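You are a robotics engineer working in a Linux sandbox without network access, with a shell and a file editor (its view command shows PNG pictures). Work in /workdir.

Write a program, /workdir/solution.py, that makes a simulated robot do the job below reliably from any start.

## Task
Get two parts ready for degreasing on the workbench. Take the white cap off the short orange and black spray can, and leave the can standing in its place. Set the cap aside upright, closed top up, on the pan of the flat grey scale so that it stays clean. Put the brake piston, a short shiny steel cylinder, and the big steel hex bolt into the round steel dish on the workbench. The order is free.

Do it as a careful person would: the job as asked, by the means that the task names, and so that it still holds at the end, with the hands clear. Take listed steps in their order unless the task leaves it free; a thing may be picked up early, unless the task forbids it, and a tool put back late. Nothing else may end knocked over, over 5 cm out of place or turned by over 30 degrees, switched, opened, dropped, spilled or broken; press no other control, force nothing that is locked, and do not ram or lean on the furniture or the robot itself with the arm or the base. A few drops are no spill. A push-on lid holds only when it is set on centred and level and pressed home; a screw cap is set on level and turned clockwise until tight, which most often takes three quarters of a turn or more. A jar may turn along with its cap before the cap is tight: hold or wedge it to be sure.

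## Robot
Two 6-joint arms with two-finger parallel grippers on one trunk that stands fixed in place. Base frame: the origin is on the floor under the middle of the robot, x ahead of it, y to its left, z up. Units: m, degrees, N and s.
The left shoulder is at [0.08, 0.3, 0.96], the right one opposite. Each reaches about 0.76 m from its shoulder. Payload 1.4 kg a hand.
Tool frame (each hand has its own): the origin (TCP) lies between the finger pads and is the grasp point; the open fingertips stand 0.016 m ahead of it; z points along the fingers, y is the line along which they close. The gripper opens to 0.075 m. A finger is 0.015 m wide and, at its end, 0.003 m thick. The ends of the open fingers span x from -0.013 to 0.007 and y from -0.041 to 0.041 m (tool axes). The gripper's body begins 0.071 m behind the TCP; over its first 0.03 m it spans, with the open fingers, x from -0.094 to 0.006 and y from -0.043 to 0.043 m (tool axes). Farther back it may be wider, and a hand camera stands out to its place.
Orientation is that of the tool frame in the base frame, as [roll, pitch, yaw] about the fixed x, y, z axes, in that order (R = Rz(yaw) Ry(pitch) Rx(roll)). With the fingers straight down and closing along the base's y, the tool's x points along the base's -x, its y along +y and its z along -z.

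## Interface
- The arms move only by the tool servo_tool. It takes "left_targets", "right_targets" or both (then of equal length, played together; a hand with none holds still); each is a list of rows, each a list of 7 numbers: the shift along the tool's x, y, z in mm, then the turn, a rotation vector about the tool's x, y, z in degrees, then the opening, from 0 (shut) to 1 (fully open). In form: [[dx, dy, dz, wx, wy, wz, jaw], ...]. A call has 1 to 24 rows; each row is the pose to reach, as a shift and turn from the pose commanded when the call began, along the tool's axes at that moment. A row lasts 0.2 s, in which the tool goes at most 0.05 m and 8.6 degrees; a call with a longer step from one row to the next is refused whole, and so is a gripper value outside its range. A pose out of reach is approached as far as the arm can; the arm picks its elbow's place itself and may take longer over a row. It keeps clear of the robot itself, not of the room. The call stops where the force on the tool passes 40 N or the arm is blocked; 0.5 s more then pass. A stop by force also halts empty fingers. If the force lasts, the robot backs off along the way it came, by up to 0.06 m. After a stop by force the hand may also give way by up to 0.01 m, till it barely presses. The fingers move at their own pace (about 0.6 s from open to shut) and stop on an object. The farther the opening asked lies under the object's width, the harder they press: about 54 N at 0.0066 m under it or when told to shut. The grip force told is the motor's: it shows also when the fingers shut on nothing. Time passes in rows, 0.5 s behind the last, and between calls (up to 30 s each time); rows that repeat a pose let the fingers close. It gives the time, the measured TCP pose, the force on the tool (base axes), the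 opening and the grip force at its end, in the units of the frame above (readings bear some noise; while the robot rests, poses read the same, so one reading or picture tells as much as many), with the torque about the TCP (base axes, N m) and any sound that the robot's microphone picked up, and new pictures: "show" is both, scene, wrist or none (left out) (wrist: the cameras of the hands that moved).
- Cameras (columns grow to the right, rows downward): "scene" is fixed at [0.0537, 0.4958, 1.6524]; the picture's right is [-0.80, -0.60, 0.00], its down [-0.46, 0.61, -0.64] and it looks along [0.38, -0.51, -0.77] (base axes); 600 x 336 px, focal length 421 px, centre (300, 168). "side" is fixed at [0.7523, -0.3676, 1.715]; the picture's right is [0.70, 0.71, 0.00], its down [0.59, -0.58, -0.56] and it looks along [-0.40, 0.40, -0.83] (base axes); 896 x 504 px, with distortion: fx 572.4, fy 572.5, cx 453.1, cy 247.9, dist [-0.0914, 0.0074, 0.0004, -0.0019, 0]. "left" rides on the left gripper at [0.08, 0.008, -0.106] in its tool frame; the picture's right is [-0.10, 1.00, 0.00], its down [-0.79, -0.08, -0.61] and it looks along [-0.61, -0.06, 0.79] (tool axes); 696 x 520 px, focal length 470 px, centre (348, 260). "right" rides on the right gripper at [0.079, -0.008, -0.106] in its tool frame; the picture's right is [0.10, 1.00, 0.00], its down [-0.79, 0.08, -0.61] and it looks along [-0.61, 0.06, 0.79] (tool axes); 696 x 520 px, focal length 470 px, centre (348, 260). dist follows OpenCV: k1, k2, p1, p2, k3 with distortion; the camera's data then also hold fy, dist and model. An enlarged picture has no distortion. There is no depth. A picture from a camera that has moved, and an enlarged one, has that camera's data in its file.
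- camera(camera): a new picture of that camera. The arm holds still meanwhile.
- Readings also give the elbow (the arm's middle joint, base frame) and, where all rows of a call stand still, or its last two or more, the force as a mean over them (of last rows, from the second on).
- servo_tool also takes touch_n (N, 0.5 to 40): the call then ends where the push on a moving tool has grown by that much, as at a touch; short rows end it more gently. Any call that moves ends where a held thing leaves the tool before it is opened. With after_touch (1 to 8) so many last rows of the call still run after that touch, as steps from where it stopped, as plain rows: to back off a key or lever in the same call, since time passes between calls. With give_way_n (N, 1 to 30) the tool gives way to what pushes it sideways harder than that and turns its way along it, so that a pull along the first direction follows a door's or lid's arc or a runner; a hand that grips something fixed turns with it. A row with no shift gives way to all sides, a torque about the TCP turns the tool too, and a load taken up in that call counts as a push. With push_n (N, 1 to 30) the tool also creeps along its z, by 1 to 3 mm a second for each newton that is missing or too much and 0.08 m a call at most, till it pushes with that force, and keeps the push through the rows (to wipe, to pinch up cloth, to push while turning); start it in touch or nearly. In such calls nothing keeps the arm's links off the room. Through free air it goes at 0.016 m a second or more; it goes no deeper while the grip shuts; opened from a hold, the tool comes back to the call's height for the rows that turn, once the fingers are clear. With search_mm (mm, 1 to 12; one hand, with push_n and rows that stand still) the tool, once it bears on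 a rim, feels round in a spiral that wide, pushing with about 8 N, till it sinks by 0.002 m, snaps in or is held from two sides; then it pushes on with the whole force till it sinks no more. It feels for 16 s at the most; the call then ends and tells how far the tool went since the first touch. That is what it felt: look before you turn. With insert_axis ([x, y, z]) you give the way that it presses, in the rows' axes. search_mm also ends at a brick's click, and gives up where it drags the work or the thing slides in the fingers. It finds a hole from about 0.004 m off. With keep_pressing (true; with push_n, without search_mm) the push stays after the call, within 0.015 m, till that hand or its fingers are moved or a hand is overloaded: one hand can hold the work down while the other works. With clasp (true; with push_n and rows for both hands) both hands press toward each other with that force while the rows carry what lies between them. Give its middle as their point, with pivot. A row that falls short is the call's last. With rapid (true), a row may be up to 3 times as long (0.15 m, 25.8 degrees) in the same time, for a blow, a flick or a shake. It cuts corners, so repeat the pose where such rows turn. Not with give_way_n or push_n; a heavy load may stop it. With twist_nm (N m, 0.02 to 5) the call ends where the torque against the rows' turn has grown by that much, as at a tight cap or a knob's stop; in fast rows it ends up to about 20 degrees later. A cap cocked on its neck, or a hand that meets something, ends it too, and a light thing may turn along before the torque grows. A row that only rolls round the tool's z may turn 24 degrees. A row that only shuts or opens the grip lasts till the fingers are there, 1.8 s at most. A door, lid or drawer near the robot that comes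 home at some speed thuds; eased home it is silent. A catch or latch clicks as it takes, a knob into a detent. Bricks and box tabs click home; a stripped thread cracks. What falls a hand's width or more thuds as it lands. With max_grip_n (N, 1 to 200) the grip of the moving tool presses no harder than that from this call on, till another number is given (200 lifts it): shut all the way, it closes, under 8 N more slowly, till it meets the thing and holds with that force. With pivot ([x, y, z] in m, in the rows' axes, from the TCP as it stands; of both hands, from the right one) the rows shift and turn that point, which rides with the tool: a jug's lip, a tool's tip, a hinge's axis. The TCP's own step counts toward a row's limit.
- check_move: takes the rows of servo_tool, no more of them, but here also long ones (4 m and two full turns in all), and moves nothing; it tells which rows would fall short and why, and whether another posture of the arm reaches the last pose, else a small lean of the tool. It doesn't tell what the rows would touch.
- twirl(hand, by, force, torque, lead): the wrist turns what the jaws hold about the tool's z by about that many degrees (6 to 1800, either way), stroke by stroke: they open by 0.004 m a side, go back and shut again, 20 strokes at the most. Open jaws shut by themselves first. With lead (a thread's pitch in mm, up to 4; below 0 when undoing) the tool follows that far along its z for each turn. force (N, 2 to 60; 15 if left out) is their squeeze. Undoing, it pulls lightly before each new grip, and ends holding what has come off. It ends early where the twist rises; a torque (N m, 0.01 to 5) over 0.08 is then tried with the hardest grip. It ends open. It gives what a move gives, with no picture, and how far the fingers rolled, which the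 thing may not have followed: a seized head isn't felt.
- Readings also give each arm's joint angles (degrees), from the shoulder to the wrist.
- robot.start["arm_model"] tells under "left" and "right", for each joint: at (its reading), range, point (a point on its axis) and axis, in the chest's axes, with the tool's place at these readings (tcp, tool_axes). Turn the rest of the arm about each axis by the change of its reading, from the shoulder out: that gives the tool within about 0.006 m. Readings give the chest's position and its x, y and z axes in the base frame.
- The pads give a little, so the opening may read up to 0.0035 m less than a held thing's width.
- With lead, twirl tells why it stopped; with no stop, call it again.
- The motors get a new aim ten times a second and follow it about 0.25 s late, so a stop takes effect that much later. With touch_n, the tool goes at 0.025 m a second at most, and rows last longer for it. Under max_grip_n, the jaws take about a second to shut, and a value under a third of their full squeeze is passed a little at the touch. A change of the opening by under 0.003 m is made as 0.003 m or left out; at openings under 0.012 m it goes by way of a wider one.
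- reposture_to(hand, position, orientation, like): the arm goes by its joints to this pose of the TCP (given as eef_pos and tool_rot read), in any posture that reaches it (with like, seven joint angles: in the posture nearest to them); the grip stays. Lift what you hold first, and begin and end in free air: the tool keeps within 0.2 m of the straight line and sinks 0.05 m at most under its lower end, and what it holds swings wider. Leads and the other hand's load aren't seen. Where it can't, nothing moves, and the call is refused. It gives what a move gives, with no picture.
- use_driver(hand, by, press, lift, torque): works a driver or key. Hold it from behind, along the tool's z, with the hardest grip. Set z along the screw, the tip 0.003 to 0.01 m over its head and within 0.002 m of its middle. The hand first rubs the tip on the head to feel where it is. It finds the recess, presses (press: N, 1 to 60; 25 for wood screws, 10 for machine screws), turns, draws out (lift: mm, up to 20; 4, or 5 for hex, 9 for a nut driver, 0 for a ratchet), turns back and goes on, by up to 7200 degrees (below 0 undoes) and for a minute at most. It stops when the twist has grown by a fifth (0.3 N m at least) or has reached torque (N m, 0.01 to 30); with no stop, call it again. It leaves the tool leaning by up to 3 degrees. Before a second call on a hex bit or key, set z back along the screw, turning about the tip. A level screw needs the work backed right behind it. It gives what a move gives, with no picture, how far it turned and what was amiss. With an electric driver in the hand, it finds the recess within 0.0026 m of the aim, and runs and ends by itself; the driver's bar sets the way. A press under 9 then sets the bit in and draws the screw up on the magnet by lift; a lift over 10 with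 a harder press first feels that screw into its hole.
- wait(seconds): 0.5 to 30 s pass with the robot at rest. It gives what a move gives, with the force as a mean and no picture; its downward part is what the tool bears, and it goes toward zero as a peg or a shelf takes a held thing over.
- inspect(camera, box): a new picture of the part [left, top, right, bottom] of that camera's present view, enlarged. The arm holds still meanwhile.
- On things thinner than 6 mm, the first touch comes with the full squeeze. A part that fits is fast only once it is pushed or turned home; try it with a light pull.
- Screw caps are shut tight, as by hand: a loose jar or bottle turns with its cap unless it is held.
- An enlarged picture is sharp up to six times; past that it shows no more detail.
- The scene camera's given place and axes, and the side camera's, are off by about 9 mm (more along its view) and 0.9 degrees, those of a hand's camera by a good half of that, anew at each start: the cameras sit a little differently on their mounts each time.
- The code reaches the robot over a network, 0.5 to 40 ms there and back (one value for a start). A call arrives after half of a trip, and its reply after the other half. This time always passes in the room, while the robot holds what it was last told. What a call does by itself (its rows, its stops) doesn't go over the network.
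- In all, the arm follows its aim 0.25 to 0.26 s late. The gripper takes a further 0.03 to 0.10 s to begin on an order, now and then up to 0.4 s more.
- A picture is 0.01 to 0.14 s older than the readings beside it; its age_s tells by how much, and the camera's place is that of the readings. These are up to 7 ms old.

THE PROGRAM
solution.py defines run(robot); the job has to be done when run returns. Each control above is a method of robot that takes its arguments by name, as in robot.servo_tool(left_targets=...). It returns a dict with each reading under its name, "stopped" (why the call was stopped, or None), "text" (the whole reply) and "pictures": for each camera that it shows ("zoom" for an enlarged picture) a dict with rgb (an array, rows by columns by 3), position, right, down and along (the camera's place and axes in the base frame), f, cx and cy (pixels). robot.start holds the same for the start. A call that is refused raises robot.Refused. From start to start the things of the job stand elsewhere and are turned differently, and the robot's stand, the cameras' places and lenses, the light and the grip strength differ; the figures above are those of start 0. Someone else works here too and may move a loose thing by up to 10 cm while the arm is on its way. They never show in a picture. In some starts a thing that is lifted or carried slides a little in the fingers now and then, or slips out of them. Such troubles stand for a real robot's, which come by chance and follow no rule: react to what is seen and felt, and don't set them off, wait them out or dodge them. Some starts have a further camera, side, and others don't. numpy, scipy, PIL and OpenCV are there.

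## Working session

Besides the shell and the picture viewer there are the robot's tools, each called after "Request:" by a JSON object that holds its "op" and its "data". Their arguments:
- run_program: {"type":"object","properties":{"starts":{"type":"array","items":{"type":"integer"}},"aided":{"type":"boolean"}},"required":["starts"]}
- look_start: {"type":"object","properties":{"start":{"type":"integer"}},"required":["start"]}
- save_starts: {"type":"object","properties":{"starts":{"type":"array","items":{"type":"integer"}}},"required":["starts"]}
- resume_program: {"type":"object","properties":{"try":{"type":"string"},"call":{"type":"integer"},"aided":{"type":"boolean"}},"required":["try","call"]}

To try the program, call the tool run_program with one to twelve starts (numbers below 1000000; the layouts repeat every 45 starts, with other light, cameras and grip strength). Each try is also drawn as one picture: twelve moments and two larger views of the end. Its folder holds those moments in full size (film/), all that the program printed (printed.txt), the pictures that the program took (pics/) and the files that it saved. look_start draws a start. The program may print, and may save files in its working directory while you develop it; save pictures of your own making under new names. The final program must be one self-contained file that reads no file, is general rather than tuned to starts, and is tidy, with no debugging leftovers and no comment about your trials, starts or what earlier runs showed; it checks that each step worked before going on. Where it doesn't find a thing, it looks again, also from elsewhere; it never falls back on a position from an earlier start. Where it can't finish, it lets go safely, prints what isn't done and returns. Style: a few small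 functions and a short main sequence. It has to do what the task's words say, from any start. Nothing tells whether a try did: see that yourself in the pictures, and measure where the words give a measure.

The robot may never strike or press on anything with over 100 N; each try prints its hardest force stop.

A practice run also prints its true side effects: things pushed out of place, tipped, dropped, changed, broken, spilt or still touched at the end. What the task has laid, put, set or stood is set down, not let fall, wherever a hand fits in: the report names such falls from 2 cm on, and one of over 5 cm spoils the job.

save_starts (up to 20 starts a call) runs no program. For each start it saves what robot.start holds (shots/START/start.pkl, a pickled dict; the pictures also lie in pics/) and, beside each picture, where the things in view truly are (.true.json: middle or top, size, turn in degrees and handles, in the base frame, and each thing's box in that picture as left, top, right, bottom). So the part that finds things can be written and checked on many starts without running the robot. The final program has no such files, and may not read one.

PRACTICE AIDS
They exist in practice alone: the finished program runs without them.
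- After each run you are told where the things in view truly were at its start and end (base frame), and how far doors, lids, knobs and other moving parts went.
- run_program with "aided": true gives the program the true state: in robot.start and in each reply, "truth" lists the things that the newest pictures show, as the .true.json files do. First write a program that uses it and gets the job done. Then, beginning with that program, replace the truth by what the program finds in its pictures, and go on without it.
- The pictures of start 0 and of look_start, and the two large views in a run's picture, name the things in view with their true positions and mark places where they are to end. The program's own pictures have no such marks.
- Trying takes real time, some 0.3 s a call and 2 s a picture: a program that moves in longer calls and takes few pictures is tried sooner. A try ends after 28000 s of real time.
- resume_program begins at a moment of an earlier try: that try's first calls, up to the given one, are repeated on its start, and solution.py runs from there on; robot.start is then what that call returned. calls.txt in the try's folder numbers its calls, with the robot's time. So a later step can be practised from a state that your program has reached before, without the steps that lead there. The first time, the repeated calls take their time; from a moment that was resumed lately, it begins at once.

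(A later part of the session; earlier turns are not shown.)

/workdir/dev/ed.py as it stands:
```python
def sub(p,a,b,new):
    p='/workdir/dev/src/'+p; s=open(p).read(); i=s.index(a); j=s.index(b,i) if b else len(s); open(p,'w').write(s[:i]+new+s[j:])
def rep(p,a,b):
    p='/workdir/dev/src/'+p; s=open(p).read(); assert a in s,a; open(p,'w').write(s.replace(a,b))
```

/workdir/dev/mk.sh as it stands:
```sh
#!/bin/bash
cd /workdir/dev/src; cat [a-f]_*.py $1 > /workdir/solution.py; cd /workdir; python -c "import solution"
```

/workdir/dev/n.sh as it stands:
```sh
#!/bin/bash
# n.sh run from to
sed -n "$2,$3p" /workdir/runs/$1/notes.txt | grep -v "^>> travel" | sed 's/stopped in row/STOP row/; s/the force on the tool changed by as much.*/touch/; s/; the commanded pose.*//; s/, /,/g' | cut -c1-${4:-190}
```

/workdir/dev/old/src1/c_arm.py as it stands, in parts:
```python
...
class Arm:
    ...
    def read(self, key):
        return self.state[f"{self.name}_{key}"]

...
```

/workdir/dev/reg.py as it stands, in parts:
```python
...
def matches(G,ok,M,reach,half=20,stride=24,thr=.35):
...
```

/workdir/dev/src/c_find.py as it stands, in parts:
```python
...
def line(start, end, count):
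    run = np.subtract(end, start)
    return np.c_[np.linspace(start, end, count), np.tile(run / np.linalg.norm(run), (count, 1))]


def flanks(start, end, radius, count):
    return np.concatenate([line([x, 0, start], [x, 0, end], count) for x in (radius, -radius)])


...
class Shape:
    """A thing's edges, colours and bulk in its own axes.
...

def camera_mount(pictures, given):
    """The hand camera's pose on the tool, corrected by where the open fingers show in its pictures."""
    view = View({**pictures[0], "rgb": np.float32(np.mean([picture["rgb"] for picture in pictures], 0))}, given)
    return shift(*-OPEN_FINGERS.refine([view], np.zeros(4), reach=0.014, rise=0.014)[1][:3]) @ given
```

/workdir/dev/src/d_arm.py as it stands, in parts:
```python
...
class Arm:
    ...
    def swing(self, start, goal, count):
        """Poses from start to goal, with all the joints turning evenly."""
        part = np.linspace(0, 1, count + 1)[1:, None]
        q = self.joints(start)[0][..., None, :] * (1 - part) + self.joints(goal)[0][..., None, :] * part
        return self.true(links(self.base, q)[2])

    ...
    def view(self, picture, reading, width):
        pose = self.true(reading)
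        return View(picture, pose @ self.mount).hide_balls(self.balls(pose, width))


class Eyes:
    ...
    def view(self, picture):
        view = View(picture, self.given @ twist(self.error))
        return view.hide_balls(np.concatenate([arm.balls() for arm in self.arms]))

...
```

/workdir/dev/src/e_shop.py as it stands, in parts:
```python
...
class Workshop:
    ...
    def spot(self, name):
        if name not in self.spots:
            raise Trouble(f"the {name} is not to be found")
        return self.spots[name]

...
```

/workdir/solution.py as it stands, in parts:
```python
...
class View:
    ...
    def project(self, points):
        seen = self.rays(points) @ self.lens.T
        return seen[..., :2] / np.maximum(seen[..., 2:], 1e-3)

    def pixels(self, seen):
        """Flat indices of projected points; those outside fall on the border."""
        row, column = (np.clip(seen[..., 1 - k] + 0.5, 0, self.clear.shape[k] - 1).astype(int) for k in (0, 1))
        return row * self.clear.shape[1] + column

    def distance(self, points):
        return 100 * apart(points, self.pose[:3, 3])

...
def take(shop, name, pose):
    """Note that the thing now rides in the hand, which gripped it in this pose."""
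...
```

```bash
cd /workdir/dev; n=$(grep -n ">> fetch  cap" ../runs/047_start107/notes.txt | cut -d: -f1); ./n.sh 047_start107 $((n+4)) $((n+125)) 150 | grep -v "TRUE cap" | grep -v "^refine"
```

```text
plan (plan_pull [42.241,88.5632,0.1019,-68.5346,65.8699,0.0372,0.0791] [0.43,3.1,8.43,0.34,0.2,-0.0,4.27,0.37]) [141 9.6s]
   #142 246.0 r 2 r [0.0,0.0,0.0,0.0,0.0,0.0,1.0]  -> (0.2224 -0.3147 1.0328) F (1.8 1.0 0.7) w 0.0749  
>> close_in  right [42.241,88.5632,0.1019] 0.0372
   #143 251.3 r 24 r [-291.2,461.6,182.4,-42.1,-46.9,-34.9,1.0]  -> (0.652 0.0586 0.9789) F (-1.8 -2.0 0.9) w 0.0749  
   #145 253.0 r 5 r [2.5,8.5,34.0,-0.7,-4.0,-0.5,1.0]  -> (0.6695 0.0878 0.9667) F (-8.3 -5.2 -0.5) w 0.0749  
   #147 256.4 r 1 r [-0.6,-2.2,-0.5,0.4,-0.3,0.2,1.0]  -> (0.671 0.0885 0.9718) F (5.3 1.9 1.2) w 0.0749  
   #149 259.9 r 1 r [4.0,-1.2,-0.9,0.3,0.8,0.3,1.0]  -> (0.6712 0.0869 0.9684) F (-9.8 -6.2 1.1) w 0.0749  
   #152 263.9 r 4 r [18.3,-5.1,19.7,-0.0,-3.1,-0.0,1.0]  -> (0.6832 0.0925 0.941) F (-15.3 -8.3 1.0) w 0.0749  
   #154 267.2 r 1 r [-6.3,-0.7,1.1,-0.2,-1.4,-0.0,1.0]  -> (0.685 0.0946 0.9449) F (-5.7 -1.3 0.2) w 0.0749  
   #157 272.0 r 8 r [4.2,-1.9,24.8,-0.3,-3.3,-0.1,1.0]  -> (0.706 0.1092 0.949) F (3.4 1.6 2.3) w 0.0749  
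   #159 275.6 r 2 r [8.3,0.4,-0.7,-0.1,0.8,0.1,1.0]  -> (0.7042 0.1092 0.9364) F (6.3 4.4 2.2) w 0.0749  
   #161 278.9 r 1 r [-3.0,0.5,-0.7,0.1,0.1,0.0,1.0]  -> (0.7042 0.109 0.9349) F (-1.4 -0.5 0.7) w 0.0749  
   #163 282.1 r 1 r [-3.1,-0.2,-0.3,0.1,0.2,0.0,1.0]  -> (0.7046 0.1086 0.9343) F (-3.6 -2.0 -1.0) w 0.0749  
   #165 285.5 r 1 r [-3.4,0.4,-0.3,0.0,-0.0,0.0,1.0]  -> (0.7051 0.1087 0.9341) F (-5.5 -3.0 -0.1) w 0.0749  
   #167 288.8 r 1 r [-3.5,0.3,-0.9,0.1,-0.1,-0.0,1.0]  -> (0.7042 0.1085 0.9376) F (8.7 4.8 -2.2) w 0.0749  
   #169 292.1 r 1 r [-4.4,0.0,0.2,-0.3,-0.5,-0.1,1.0]  -> (0.7035 0.1079 0.9354) F (2.1 2.7 -1.3) w 0.0749  
   #172 296.3 r 5 r [-4.3,1.6,4.5,-0.2,-0.6,-0.2,1.0]  -> (0.7073 0.1121 0.9689) F (-4.3 -2.7 2.4) w 0.0749  
   #174 300.2 r 4 r [24.5,-0.1,1.1,0.2,1.9,0.3,1.0]  -> (0.7043 0.1106 0.902) F (3.8 2.1 -0.4) w 0.0749  
   #176 303.9 r 2 r [0.0,0.0,0.0,0.0,0.0,0.0,0.0] {'max_grip_n': 200} -> (0.7089 0.1138 0.9635) F (-3.1 -2.4 3.6) w 0.065  
   #177 309.2 r 24 r [3.6,36.9,-57.1,0.0,0.0,-0.2,0.0]  -> (0.6484 0.0988 0.937) F (7.1 3.4 -0.5) w 0.065  
      TRUE can [0.636,0.099,0.931] yaw -80.0 tilt 0
   #178 310.8 r 5 r [0.5,5.7,-8.8,-0.0,0.0,-0.0,0.0]  -> (0.6374 0.0967 0.9367) F (5.8 3.2 -0.8) w 0.065  
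      TRUE can [0.625,0.097,0.931] yaw -79.0 tilt 0
   #179 312.1 r 4 r [-25.3,8.9,-3.3,-1.3,-2.9,-0.5,0.0]  -> (0.6274 0.1002 0.9385) F (7.9 5.5 -3.1) w 0.065  
      TRUE can [0.615,0.1,0.931] yaw -78.0 tilt 1
   #180 313.5 r 4 r [-24.2,-0.3,1.9,-0.2,-3.6,-0.6,0.0]  -> (0.6258 0.1022 0.939) F (4.2 2.0 -5.5) w 0.065  
      TRUE can [0.613,0.102,0.931] yaw -78.0 tilt 1
   #181 314.8 r 4 r [-23.8,-2.9,1.7,0.1,-3.7,-0.7,0.0]  -> (0.6252 0.1028 0.9443) F (1.8 0.3 -5.1) w 0.065  
      TRUE can [0.611,0.105,0.936] yaw -77.0 tilt 1
   #182 315.9 r 3 r [-18.5,-3.9,2.4,0.8,-3.0,-0.7,0.0]  -> (0.628 0.1025 0.9576) F (4.4 2.4 -6.0) w 0.065  
      TRUE can [0.613,0.105,0.949] yaw -77.0 tilt 2
   #183 316.7 r 1 r [-5.0,-2.4,1.9,0.3,-0.8,-0.3,0.0]  -> (0.6309 0.1021 0.9636) F (-4.6 -2.4 -6.1) w 0.065  
      TRUE can [0.616,0.106,0.956] yaw -78.0 tilt 3
>> hold_down right
   #184 317.6 r 2 r [13.0,-0.4,0.5,-0.0,-0.0,-0.0,0.0]  -> (0.6326 0.1034 0.9722) F (-2.1 -1.5 -2.8) w 0.065  
      TRUE can [0.618,0.107,0.965] yaw -78.0 tilt 5
   #185 319.0 r 4 r [21.6,-0.3,-2.1,0.0,2.0,0.3,0.0]  -> (0.6331 0.1039 0.9553) F (-4.7 -1.8 -1.9) w 0.065  
      TRUE can [0.618,0.107,0.949] yaw -78.0 tilt 4
   #186 319.7 r 1 r [4.7,-0.0,-2.6,0.1,0.9,0.2,0.0]  -> (0.633 0.103 0.9547) F (2.6 2.0 -1.8) w 0.065  
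   #187 320.5 r 1 r [4.2,0.6,-1.9,0.1,0.7,0.2,0.0]  -> (0.631 0.1021 0.9483) F (1.6 0.6 -2.1) w 0.065  
      TRUE can [0.616,0.105,0.941] yaw -78.0 tilt 3
>> close_in  left [-68.5346,65.8699]
   #188 325.0 l 20 r [-308.8,-226.1,137.1,55.2,-37.9,57.6,1.0]  -> (0.5885 0.1669 1.0518) F (-7.3 0.2 -1.8) w 0.0749  
   #190 326.7 l 5 r [-11.1,-4.7,31.5,0.4,-0.8,0.3,1.0]  -> (0.5959 0.1335 1.0514) F (-7.3 0.7 -1.7) w 0.0749  
   #191 327.5 l 1 r [2.0,1.3,0.4,-0.4,0.5,-0.6,1.0]  -> (0.5977 0.1341 1.0493) F (-2.7 0.3 -1.2) w 0.0749  
   #193 328.8 l 3 r [-2.8,0.0,20.0,-0.1,0.2,-0.2,1.0]  -> (0.604 0.1165 1.0434) F (-7.5 0.2 -2.5) w 0.0749  
   #194 329.5 l 1 r [-1.3,1.2,0.5,-0.4,0.0,0.1,1.0]  -> (0.6066 0.1161 1.0449) F (-10.5 1.2 -4.0) w 0.0749  
   #195 330.3 l 1 r [0.5,-1.1,-0.3,0.2,0.1,-0.3,1.0]  -> (0.6071 0.1159 1.045) F (2.1 0.4 2.3) w 0.0749  
   #196 331.1 l 1 r [0.7,-1.5,-0.6,0.4,-0.1,0.1,1.0]  -> (0.6054 0.116 1.0432) F (0.1 0.5 -0.6) w 0.0749  
   #198 332.3 l 3 r [0.1,-3.8,17.4,0.2,-0.5,0.3,1.0]  -> (0.6077 0.0992 1.0429) F (-2.6 1.2 0.6) w 0.0749  
   #199 333.1 l 1 r [6.4,0.4,2.1,-0.1,0.6,-0.7,1.0]  -> (0.6078 0.0993 1.0345) F (-7.1 1.7 0.3) w 0.0749  
   #201 334.0 l 1 r [4.0,2.7,-5.5,-0.2,0.2,0.0,1.0]  -> (0.6089 0.1037 1.0326) F (2.6 0.9 1.8) w 0.0749  
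   #202 335.3 l 2 r [0.0,0.0,0.0,0.0,0.0,0.0,0.0] {'max_grip_n': 45} -> (0.6102 0.1047 1.032) F (1.8 -1.2 1.9) w 0.0642  
>> work_off 
   #203 338.1 l 11 r [-24.8,1.7,-10.5,-11.0,0.1,-4.9,0.0]  -> (0.6084 0.1038 1.0352) F (5.4 -0.1 -2.3) w 0.0642  
      TRUE can [0.613,0.108,0.94] yaw -77.0 tilt 3
   #204 341.2 l 13 r [-21.1,1.5,-8.8,10.8,0.0,5.3,0.0]  -> (0.6111 0.1057 1.0742) F (2.0 -0.9 0.5) w 0.0642  (heard: pop)
      TRUE can [0.615,0.106,0.948] yaw -78.0 tilt 1
   #206 345.7 l 7 r [-16.7,1.5,-46.6,0.3,-0.5,0.4,0.0]  -> (0.5969 0.1394 1.1029) F (-1.1 -0.3 -0.4) w 0.0642  
>> deliver  cap
plan (deliver [-55.9461,0.0,0.0] [0.98,1.22,1.0]) [210 2.1s]
minimise (travel [0.0044,0.0027,0.0,0.0]) [210 2.0s]
   #211 355.1 l 9 r [177.9,76.6,-87.8,-12.4,0.8,-4.6,0.0]  -> (0.62 0.309 0.9763) F (7.0 2.0 0.3) w 0.0642  
      TRUE can [0.615,0.105,0.946] yaw -78.0 tilt 1
   #214 356.5 l 3 r [26.5,-1.7,9.6,-0.5,-0.2,0.5,0.0]  -> (0.6199 0.3101 0.9516) F (9.0 3.3 0.7) w 0.0642  
>> set_down left
   #216 357.9 l 4 r [19.1,-2.1,7.4,0.0,0.4,-0.7,0.0]  -> (0.6191 0.3103 0.9397) F (1.2 0.9 2.3) w 0.0642  
   #217 358.9 l 2 r [7.9,-0.6,3.4,0.5,0.5,-0.9,0.0]  -> (0.6175 0.3098 0.9305) F (-2.4 -1.2 0.2) w 0.0642  
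   #218 360.0 l 2 r [0.0,0.0,0.0,0.0,0.0,0.0,1.0]  -> (0.6174 0.3096 0.9302) F (-4.6 -1.8 0.0) w 0.0749  
   #219 362.2 l 8 r [-55.2,3.6,-23.2,-0.0,0.0,0.0,1.0]  -> (0.6184 0.3097 0.9744) F (-1.4 -1.2 -1.0) w 0.0749  
   #220 363.1 l 2 r [-14.3,-0.5,-6.8,-0.5,-0.5,1.2,1.0]  -> (0.6167 0.3096 0.9901) F (-0.1 -0.7 -1.3) w 0.0749  
>> put_back right
   #223 364.2 r 1 r [-10.0,0.4,-0.3,-0.0,0.0,0.0,0.0]  -> (0.6307 0.1017 0.9444) F (0.9 2.4 -4.7) w 0.065  
      TRUE can [0.613,0.103,0.937] yaw -78.0 tilt 3
   #224 365.2 r 2 r [-17.9,0.4,0.8,-0.0,-2.0,-0.3,0.0]  -> (0.6305 0.1015 0.9568) F (5.8 3.8 -4.4) w 0.065  
      TRUE can [0.614,0.103,0.949] yaw -78.0 tilt 2
   #225 365.9 r 1 r [-5.5,-0.1,1.7,-0.1,-0.9,0.4,0.0]  -> (0.6306 0.1018 0.9574) F (2.4 1.4 -5.3) w 0.065  
   #226 371.3 r 24 r [-15.8,-41.6,65.1,-0.1,0.2,-0.2,0.0]  -> (0.706 0.1144 0.9941) F (2.9 2.1 -3.0) w 0.065  
      TRUE can [0.69,0.118,1.023] yaw -78.0 tilt 4
   #227 373.0 r 6 r [-0.2,-0.6,0.4,-0.0,0.0,-0.0,0.0]  -> (0.7061 0.1142 0.9899) F (2.7 2.4 -3.2) w 0.065  
      TRUE can [0.685,0.115,0.98] yaw -78.0 tilt 1
   #229 377.0 r 4 r [19.2,-2.4,1.2,0.0,1.0,-0.1,0.0]  -> (0.708 0.1127 0.9547) F (-3.9 -1.9 -2.7) w 0.065  
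      TRUE can [0.686,0.112,0.951] yaw -78.0 tilt 2
      TRUE can [0.683,0.111,0.94] yaw -78.0 tilt 3
   #231 381.1 r 5 r [-20.3,1.5,-0.5,-0.1,-1.3,-0.6,0.0]  -> (0.7079 0.1118 0.992) F (-2.4 -0.6 -2.7) w 0.065  
      TRUE can [0.69,0.114,0.971] yaw -78.0 tilt 2
      TRUE can [0.691,0.115,0.976] yaw -78.0 tilt 1
   #233 384.9 r 4 r [14.4,0.4,1.4,-0.2,0.8,0.3,0.0]  -> (0.7094 0.1127 0.9771) F (2.9 2.2 -3.0) w 0.065  
      TRUE can [0.689,0.114,0.971] yaw -78.0 tilt 1
```

```bash
cd /workdir/dev; awk 'length>120 {print FILENAME": "FNR": "length": "$0}' src/[a-f]*.py; python -m pyflakes --version 2>&1 | head -1; python -m pycodestyle --version 2>&1 | head -1
```

```text
src/c_find.py: 45: 122:         """The shape's axes at the spots; a round shape turns its -y side to the eye, and its +z end if it has no head."""
src/c_find.py: 98: 124:         places, found = places[view.clear.take(view.pixels(view.project(places))) > view.distance(places)], np.zeros((0, 5))
src/c_find.py: 150: 126:                        [("odd", line([0, -0.012, -0.011], [0, -0.012, 0.011], 4)), ("wood", flanks(-0.012, 0.012, 0.028, 3))],
src/c_find.py: 155: 124: OPEN_FINGERS = Shape([line(np.multiply(start, [1, side, 1]), np.multiply(end, [1, side, 1]), count) / ([1000] * 3 + [1] * 3)
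src/d_arm.py: 102: 121:         """Go smoothly through the goals, and let a stretched arm stop swaying; returns why it was stopped, if it was."""
src/e_shop.py: 65: 125:             return np.concatenate([arm.swing(start, first, 6), arm.swing(first, second, 14), arm.swing(second, goal, 6)], -3)
src/e_shop.py: 135: 124:         """Trust (1 is beyond doubt), shape and spot of the best match; where the thing was set down, a fair one will do."""
src/e_shop.py: 143: 123:                     matches.append((score / (shape.fair if spot[2] == self.placed.get(name) else shape.good), shape, spot))
python3.13: No module named pyflakes
python3.13: No module named pycodestyle
```

```bash
cd /workdir/dev; python - <<'E'
from ed import *
rep('c_find.py','''"""The shape's axes at the spots; a round shape turns its -y side to the eye, and its +z end if it has no head."""''',
 '''"""The shape's axes at the spots; a round one shows the eye its -y side and, if headless, its +z end."""''')
rep('c_find.py','''        places, found = places[view.clear.take(view.pixels(view.project(places))) > view.distance(places)], np.zeros((0, 5))
''','''        places = places[view.clear.take(view.pixels(view.project(places))) > view.distance(places)]
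        found = np.zeros((0, 5))
''')
rep('c_find.py','''[0, -0.012, 0.011], 4)), ("wood", flanks(-0.012, 0.012, 0.028, 3))],''','''[0, -0.012, 0.011], 4)),
                        ("wood", flanks(-0.012, 0.012, 0.028, 3))],''')
sub('c_find.py','OPEN_FINGERS = ','def camera_mount','''FINGER_EDGES = np.array([((5, 37.5, 14.5), (-4, 37.5, 14.5)), ((-6, 37.5, 13), (-19, 37.5, -2.3)),
                         ((7, 40.2, 11.5), (7, 43.5, -8.5)), ((7, 45, -13), (7, 50.5, -28)),
                         ((6.5, 38, 14.5), (6.5, 39.3, 14.5))]) / 1000
OPEN_FINGERS = Shape([line(*ends * [1, side, 1], count)
                      for side in (1, -1) for ends, count in zip(FINGER_EDGES, (4, 5, 6, 3, 2))], boxy=True)


''')
rep('d_arm.py','''"""Go smoothly through the goals, and let a stretched arm stop swaying; returns why it was stopped, if it was."""''',
 '''"""Go smoothly through the goals, and let a stretched arm stop swaying; returns the reason for a stop."""''')
rep('e_shop.py','''            return np.concatenate([arm.swing(start, first, 6), arm.swing(first, second, 14), arm.swing(second, goal, 6)], -3)
''','''            legs = arm.swing(start, first, 6), arm.swing(first, second, 14), arm.swing(second, goal, 6)
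            return np.concatenate(legs, -3)
''')
rep('e_shop.py','''"""Trust (1 is beyond doubt), shape and spot of the best match; where the thing was set down, a fair one will do."""''',
'''"""Trust (1 is beyond doubt), shape and spot of the best match; where it was set down, a fair one will do."""''')
rep('e_shop.py','''                    matches.append((score / (shape.fair if spot[2] == self.placed.get(name) else shape.good), shape, spot))
''','''                    enough = shape.fair if spot[2] == self.placed.get(name) else shape.good
                    matches.append((score / enough, shape, spot))
''')
E
awk 'length>120 {print FILENAME": "FNR": "length": "$0}' src/[a-f]*.py; ./mk.sh; cat > t_same.py <<'E'
import numpy as np,glob
def load(d):
    g={}; exec(''.join(open(f).read() for f in sorted(glob.glob(d+'/[a-f]_*.py'))),g); return g
a,b=load('src'),load('old/src7')
print(abs(a['OPEN_FINGERS'].parts[0][1]-b['OPEN_FINGERS'].parts[0][1]).max())
E
python t_same.py; wc /workdir/solution.py
```

```text
2.7755575615628914e-16
 1247  7446 61362 /workdir/solution.py
```

Request:
{"op": "run_program", "data": {"starts": [30,31,32,33,34]}}

```text
start 30: the program ran to its end; ended at 264 s after 205 calls; force stops 0; side effects: none; picture: runs/048_start30/film.png
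truly, at the start (base frame, m): small capped brake cleaner can middle [0.476, 0.053, 0.931], turned -3.0 degrees; lid middle [0.476, 0.053, 1.003], turned -3.0 degrees; scale pan top [0.52, 0.2, 0.883], turned -90.0 degrees; brake piston middle [0.576, -0.159, 0.865], turned 126.0 degrees; steel parts dish middle [0.464, -0.368, 0.871], turned 18.0 degrees; M10 hex bolt middle [0.629, -0.09, 0.858], turned 170.0 degrees; scale tare key middle [0.42, 0.147, 0.879], slid to -0.0 (shut 0.0, open 0.002); parts scale middle [0.495, 0.2, 0.866], turned -90.0 degrees; sponge middle [0.68, -0.355, 0.866]; brake cleaner can middle [0.67, 0.215, 0.996], turned -90.0 degrees; left workbench drawer middle [0.675, 0.239, 0.724], slid to 0.0 (shut 0.0, open 0.685); middle workbench drawer middle [0.675, -0.2, 0.724], slid to 0.0 (shut 0.0, open 0.685); copper paste tin middle [0.675, 0.11, 0.863], turned -90.0 degrees
truly, at the end (base frame, m): small capped brake cleaner can middle [0.475, 0.053, 0.931], turned -2.0 degrees; lid middle [0.525, 0.196, 0.906], turned 35.0 degrees; scale pan top [0.52, 0.2, 0.883], turned -90.0 degrees; brake piston middle [0.43, -0.355, 0.879], turned 89.0 degrees; steel parts dish middle [0.464, -0.368, 0.871], turned 19.0 degrees; M10 hex bolt middle [0.477, -0.38, 0.872], turned -121.0 degrees; scale tare key middle [0.42, 0.147, 0.879], slid to -0.0 (shut 0.0, open 0.002); parts scale middle [0.495, 0.2, 0.866], turned -90.0 degrees
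truly, parts that move: scale tare key slides from 0 (shut) to 2 (open) mm: -0 at the start, -0 to -0 on the way, -0 at the end; left workbench drawer slides from 0 (shut) to 685 (open) mm: 0 at the start, 0 to 0 on the way, 0 at the end; middle workbench drawer slides from 0 (shut) to 685 (open) mm: 0 at the start, 0 to 0 on the way, 0 at the end; bench can spray button slides from 0 (shut) to 3 (open) mm: -0 at the start, -0 to -0 on the way, -0 at the end; right workbench drawer slides from 0 (shut) to 685 (open) mm: 0 at the start, 0 to 0 on the way, 0 at the end; bronze bush slides from 0 (shut) to 26 (open) mm: 0 at the start, 0 to 0 on the way, 0 at the end

start 31: the program ran to its end; ended at 261 s after 201 calls; force stops 0; side effects: none; picture: runs/048_start31/film.png
truly, at the start (base frame, m): small capped brake cleaner can middle [0.511, -0.074, 0.931], turned -152.0 degrees; lid middle [0.511, -0.074, 1.003], turned -152.0 degrees; scale pan top [0.47, 0.2, 0.883], turned -90.0 degrees; brake piston middle [0.444, 0.025, 0.865], turned 86.0 degrees; steel parts dish middle [0.413, -0.372, 0.871], turned -138.0 degrees; M10 hex bolt middle [0.587, -0.261, 0.858], turned 165.0 degrees; scale tare key middle [0.37, 0.147, 0.879], slid to -0.0 (shut 0.0, open 0.002); parts scale middle [0.445, 0.2, 0.866], turned -90.0 degrees; sponge middle [0.63, -0.355, 0.866]; wire brush middle [0.725, -0.26, 0.87], turned -90.0 degrees; brake cleaner can middle [0.62, 0.215, 0.996], turned -90.0 degrees; brake disc middle [0.67, -0.52, 0.852], turned -90.0 degrees; left workbench drawer middle [0.625, 0.239, 0.724], slid to 0.0 (shut 0.0, open 0.685); copper paste tin middle [0.625, 0.11, 0.863], turned -90.0 degrees; spanner middle [0.68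, -0.03, 0.854], turned -90.0 degrees; float bowl middle [0.8, -0.328, 0.867], turned -80.0 degrees
truly, at the end (base frame, m): small capped brake cleaner can middle [0.508, -0.074, 0.931], turned -152.0 degrees; lid middle [0.47, 0.202, 0.906], turned -129.0 degrees; scale pan top [0.47, 0.2, 0.883], turned -90.0 degrees; brake piston middle [0.381, -0.386, 0.879], turned 65.0 degrees; steel parts dish middle [0.413, -0.372, 0.871], turned -138.0 degrees; M10 hex bolt middle [0.426, -0.375, 0.872], turned 102.0 degrees; scale tare key middle [0.37, 0.147, 0.879], slid to -0.0 (shut 0.0, open 0.002); parts scale middle [0.445, 0.2, 0.866], turned -90.0 degrees; brake cleaner can middle [0.62, 0.215, 0.996], turned -90.0 degrees; bench can spray button middle [0.62, 0.215, 1.153], slid to -0.0 (shut 0.0, open 0.003); sponge middle [0.63, -0.355, 0.866]
truly, parts that move: scale tare key slides from 0 (shut) to 2 (open) mm: -0 at the start, -0 to -0 on the way, -0 at the end; left workbench drawer slides from 0 (shut) to 685 (open) mm: 0 at the start, 0 to 0 on the way, 0 at the end; bench can spray button slides from 0 (shut) to 3 (open) mm: -0 at the start, -0 to -0 on the way, -0 at the end; middle workbench drawer slides from 0 (shut) to 685 (open) mm: 0 at the start, 0 to 0 on the way, 0 at the end

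start 32: the program ran to its end; ended at 306 s after 246 calls; force stops 0; side effects: none; picture: runs/048_start32/film.png
truly, at the start (base frame, m): small capped brake cleaner can middle [0.434, -0.039, 0.931], turned 93.0 degrees; lid middle [0.434, -0.039, 1.003], turned 93.0 degrees; scale pan top [0.52, 0.25, 0.883], turned -90.0 degrees; brake piston middle [0.431, -0.166, 0.865], turned 174.0 degrees; steel parts dish middle [0.494, -0.292, 0.871], turned 92.0 degrees; M10 hex bolt middle [0.596, -0.055, 0.858], turned -113.0 degrees; scale tare key middle [0.42, 0.197, 0.879], slid to -0.0 (shut 0.0, open 0.002); parts scale middle [0.495, 0.25, 0.866], turned -90.0 degrees; sponge middle [0.68, -0.305, 0.866]; brake cleaner can middle [0.67, 0.265, 0.996], turned -90.0 degrees; copper paste tin middle [0.675, 0.16, 0.863], turned -90.0 degrees; left workbench drawer middle [0.675, 0.289, 0.724], slid to 0.0 (shut 0.0, open 0.685); middle workbench drawer middle [0.675, -0.15, 0.724], slid to 0.0 (shut 0.0, open 0.685); brake disc middle [0.72, -0.47, 0.852], turned -90.0 degrees
truly, at the end (base frame, m): small capped brake cleaner can middle [0.436, -0.043, 0.931], turned 91.0 degrees; lid middle [0.517, 0.248, 0.906], turned 124.0 degrees; scale pan top [0.52, 0.25, 0.883], turned -90.0 degrees; brake piston middle [0.462, -0.297, 0.879], turned 118.0 degrees; steel parts dish middle [0.494, -0.292, 0.871], turned 92.0 degrees; M10 hex bolt middle [0.51, -0.285, 0.872], turned 113.0 degrees; scale tare key middle [0.42, 0.197, 0.879], slid to -0.0 (shut 0.0, open 0.002); parts scale middle [0.495, 0.25, 0.866], turned -90.0 degrees
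truly, parts that move: scale tare key slides from 0 (shut) to 2 (open) mm: -0 at the start, -0 to -0 on the way, -0 at the end; left workbench drawer slides from 0 (shut) to 685 (open) mm: 0 at the start, 0 to 0 on the way, 0 at the end; middle workbench drawer slides from 0 (shut) to 685 (open) mm: 0 at the start, 0 to 0 on the way, 0 at the end; bench can spray button slides from 0 (shut) to 3 (open) mm: -0 at the start, -0 to -0 on the way, -0 at the end; bronze bush slides from 0 (shut) to 26 (open) mm: 0 at the start, 0 to 0 on the way, 0 at the end
Starting over: the piston is no longer in sight

start 33: the program ran to its end; ended at 333 s after 238 calls; force stops 0; side effects: none; picture: runs/048_start33/film.png
truly, at the start (base frame, m): small capped brake cleaner can middle [0.566, 0.138, 0.931], turned -28.0 degrees; lid middle [0.566, 0.138, 1.003], turned -28.0 degrees; scale pan top [0.57, 0.35, 0.883], turned -90.0 degrees; brake piston middle [0.65, -0.055, 0.865], turned -103.0 degrees; steel parts dish middle [0.519, -0.254, 0.871], turned -85.0 degrees; M10 hex bolt middle [0.757, -0.11, 0.858], turned -31.0 degrees; scale tare key middle [0.47, 0.297, 0.879], slid to -0.0 (shut 0.0, open 0.002); parts scale middle [0.545, 0.35, 0.866], turned -90.0 degrees; copper paste tin middle [0.725, 0.26, 0.863], turned -90.0 degrees; brake cleaner can middle [0.72, 0.365, 0.996], turned -90.0 degrees; sponge middle [0.73, -0.205, 0.866]; left workbench drawer middle [0.725, 0.389, 0.724], slid to 0.0 (shut 0.0, open 0.685); brake disc middle [0.77, -0.37, 0.852], turned -90.0 degrees; right workbench drawer middle [0.725, -0.489, 0.724], slid to 0.0 (shut 0.0, open 0.685); measuring jug middle [0.73, -0.57, 0.922], turned -90.0 degrees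; bench can spray button middle [0.72, 0.365, 1.153], slid to -0.0 (shut 0.0, open 0.003)
truly, at the end (base frame, m): small capped brake cleaner can middle [0.566, 0.139, 0.931], turned -28.0 degrees; lid middle [0.564, 0.348, 0.906], turned 112.0 degrees; scale pan top [0.57, 0.35, 0.883], turned -90.0 degrees; brake piston middle [0.518, -0.223, 0.879], turned -47.0 degrees; steel parts dish middle [0.519, -0.254, 0.871], turned -85.0 degrees; M10 hex bolt middle [0.514, -0.278, 0.872], turned 33.0 degrees; scale tare key middle [0.47, 0.297, 0.879], slid to -0.0 (shut 0.0, open 0.002); parts scale middle [0.545, 0.35, 0.866], turned -90.0 degrees
truly, parts that move: scale tare key slides from 0 (shut) to 2 (open) mm: -0 at the start, -0 to -0 on the way, -0 at the end; left workbench drawer slides from 0 (shut) to 685 (open) mm: 0 at the start, 0 to 0 on the way, 0 at the end; right workbench drawer slides from 0 (shut) to 685 (open) mm: 0 at the start, 0 to 0 on the way, 0 at the end; bench can spray button slides from 0 (shut) to 3 (open) mm: -0 at the start, -0 to -0 on the way, -0 at the end; middle workbench drawer slides from 0 (shut) to 685 (open) mm: 0 at the start, 0 to 0 on the way, 0 at the end; bath timer dial turns from 0 (shut) to 90 (open) degrees: 0 at the start, 0 to 0 on the way, 0 at the end; bronze bush slides from 0 (shut) to 26 (open) mm: 0 at the start, 0 to 0 on the way, 0 at the end

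start 34: the program ran to its end; ended at 352 s after 266 calls; force stops 0; side effects: none; picture: runs/048_start34/film.png
truly, at the start (base frame, m): small capped brake cleaner can middle [0.524, 0.107, 0.931], turned 161.0 degrees; lid middle [0.524, 0.107, 1.003], turned 161.0 degrees; scale pan top [0.52, 0.3, 0.883], turned -90.0 degrees; brake piston middle [0.599, 0.001, 0.865], turned 69.0 degrees; steel parts dish middle [0.491, -0.26, 0.871], turned -15.0 degrees; M10 hex bolt middle [0.701, -0.074, 0.858], turned -174.0 degrees; scale tare key middle [0.42, 0.247, 0.879], slid to -0.0 (shut 0.0, open 0.002); parts scale middle [0.495, 0.3, 0.866], turned -90.0 degrees; sponge middle [0.68, -0.255, 0.866]; copper paste tin middle [0.675, 0.21, 0.863], turned -90.0 degrees; brake cleaner can middle [0.67, 0.315, 0.996], turned -90.0 degrees; left workbench drawer middle [0.675, 0.339, 0.724], slid to 0.0 (shut 0.0, open 0.685); brake disc middle [0.72, -0.42, 0.852], turned -90.0 degrees; middle workbench drawer middle [0.675, -0.1, 0.724], slid to 0.0 (shut 0.0, open 0.685)
truly, at the end (base frame, m): small capped brake cleaner can middle [0.524, 0.104, 0.931], turned 160.0 degrees; lid middle [0.517, 0.307, 0.906], turned -173.0 degrees; scale pan top [0.52, 0.3, 0.883], turned -90.0 degrees; brake piston middle [0.514, -0.281, 0.879], turned 10.0 degrees; steel parts dish middle [0.491, -0.26, 0.871], turned -15.0 degrees; M10 hex bolt middle [0.482, -0.236, 0.872], turned -134.0 degrees; scale tare key middle [0.42, 0.247, 0.879], slid to -0.0 (shut 0.0, open 0.002); parts scale middle [0.495, 0.3, 0.866], turned -90.0 degrees
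truly, parts that move: scale tare key slides from 0 (shut) to 2 (open) mm: -0 at the start, -0 to -0 on the way, -0 at the end; left workbench drawer slides from 0 (shut) to 685 (open) mm: 0 at the start, 0 to 0 on the way, 0 at the end; middle workbench drawer slides from 0 (shut) to 685 (open) mm: 0 at the start, 0 to 0 on the way, 0 at the end; bench can spray button slides from 0 (shut) to 3 (open) mm: -0 at the start, -0 to -0 on the way, -0 at the end; right workbench drawer slides from 0 (shut) to 685 (open) mm: 0 at the start, 0 to 0 on the way, 0 at the end; bath timer dial turns from 0 (shut) to 90 (open) degrees: 0 at the start, 0 to 0 on the way, 0 at the end; bronze bush slides from 0 (shut) to 26 (open) mm: 0 at the start, 0 to 0 on the way, 0 at the end
Starting over: the right hand was stopped: stopped in row 3 (right hand): the held thing left the tool; the commanded pose is now the measured one
```

View /workdir/runs/048_start32/film.png

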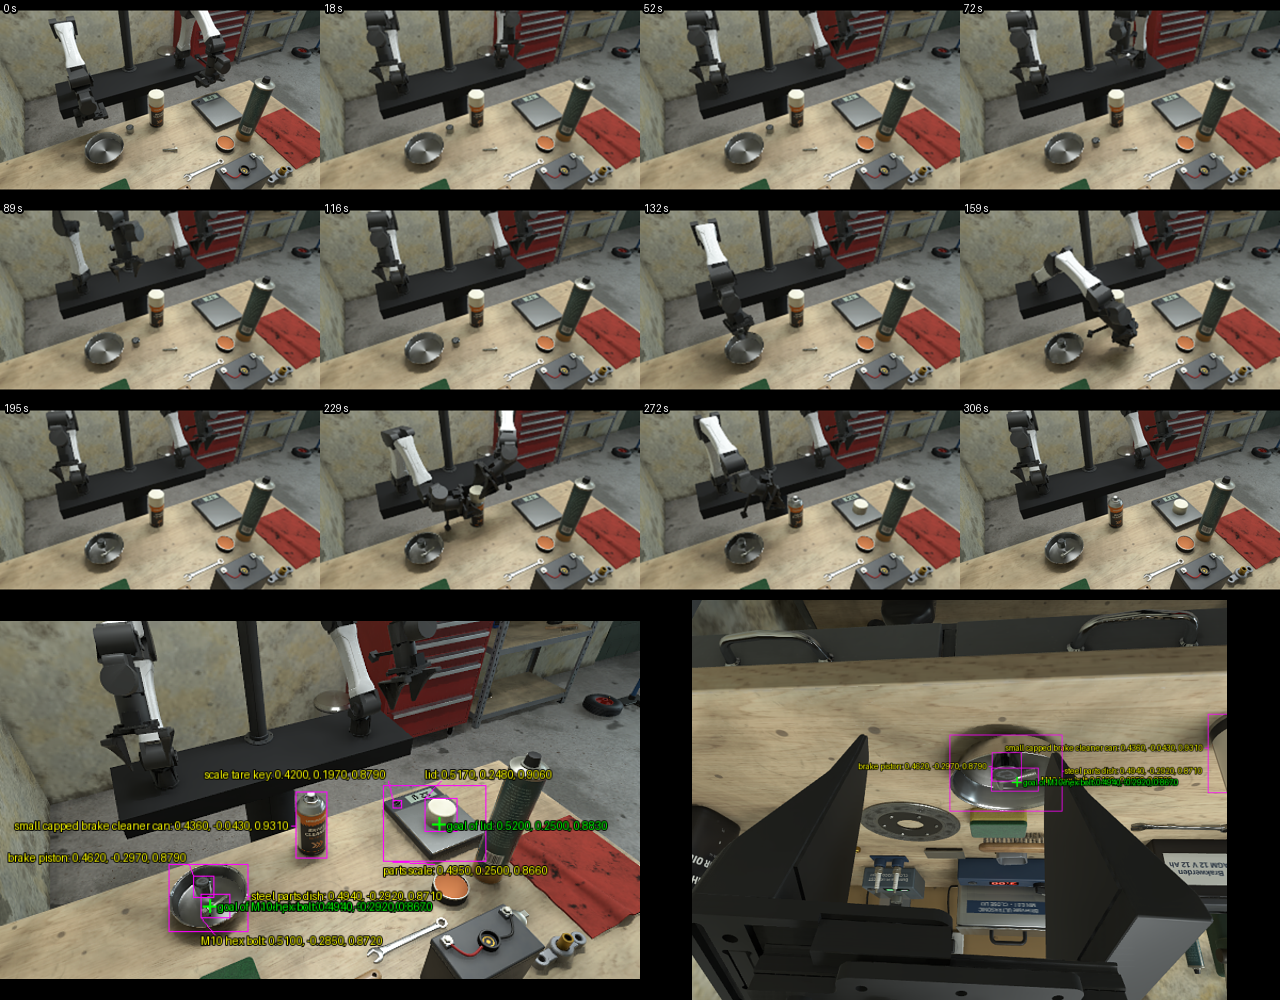

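```bash
cd /workdir/runs/048_start32; ls; ls pics | sed -n 30,60p | tr '\n' ' '; sed -n 36,62p calls.txt | tr '\n' ';'
```

```text
calls.txt
film
film.png
pics
printed.txt
solution.py
021_left.png 023_left.json 023_left.png 025_left.json 025_left.png 028_left.json 028_left.png 032_right.json 032_right.png 034_right.json 034_right.png 036_right.json 036_right.png 039_right.json 039_right.png 041_right.json 041_right.png 043_zoom.json 043_zoom.png 045_zoom.json 045_zoom.png 046_zoom.json 046_zoom.png 050_right.json 050_right.png 051_zoom.json 051_zoom.png 056_zoom.json 056_zoom.png 057_zoom.json 057_zoom.png 36 32.6 s camera;37 34.8 s servo_tool;38 52.1 s inspect;39 52.1 s inspect;40 52.2 s inspect;41 60.3 s servo_tool;42 63.0 s servo_tool;43 63.0 s camera;44 63.3 s inspect;45 64.4 s servo_tool;46 65.5 s servo_tool;47 68.2 s servo_tool;48 68.2 s inspect;49 68.2 s inspect;50 68.3 s inspect;51 68.3 s inspect;52 68.3 s inspect;53 68.3 s inspect;54 68.3 s inspect;55 68.4 s inspect;56 68.4 s inspect;57 70.3 s servo_tool;58 70.3 s camera;59 72.5 s servo_tool;60 72.5 s camera;61 74.8 s servo_tool;62 74.8 s camera;
```

```bash
cd /workdir/runs/048_start32; ls film; python - <<'E'
import cv2,numpy as np
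ims=[cv2.resize(cv2.imread('pics/'+f),(696,440)) for f in('041_right.png','050_right.png','045_zoom.png','051_zoom.png')]
cv2.imwrite('/workdir/dev/a.png',np.vstack([np.hstack(ims[:2]),np.hstack(ims[2:])]))
E
```

```text
00_0s.png
01_18s.png
02_52s.png
03_72s.png
04_89s.png
05_116s.png
06_132s.png
07_159s.png
08_195s.png
09_229s.png
10_272s.png
11_306s.png
```

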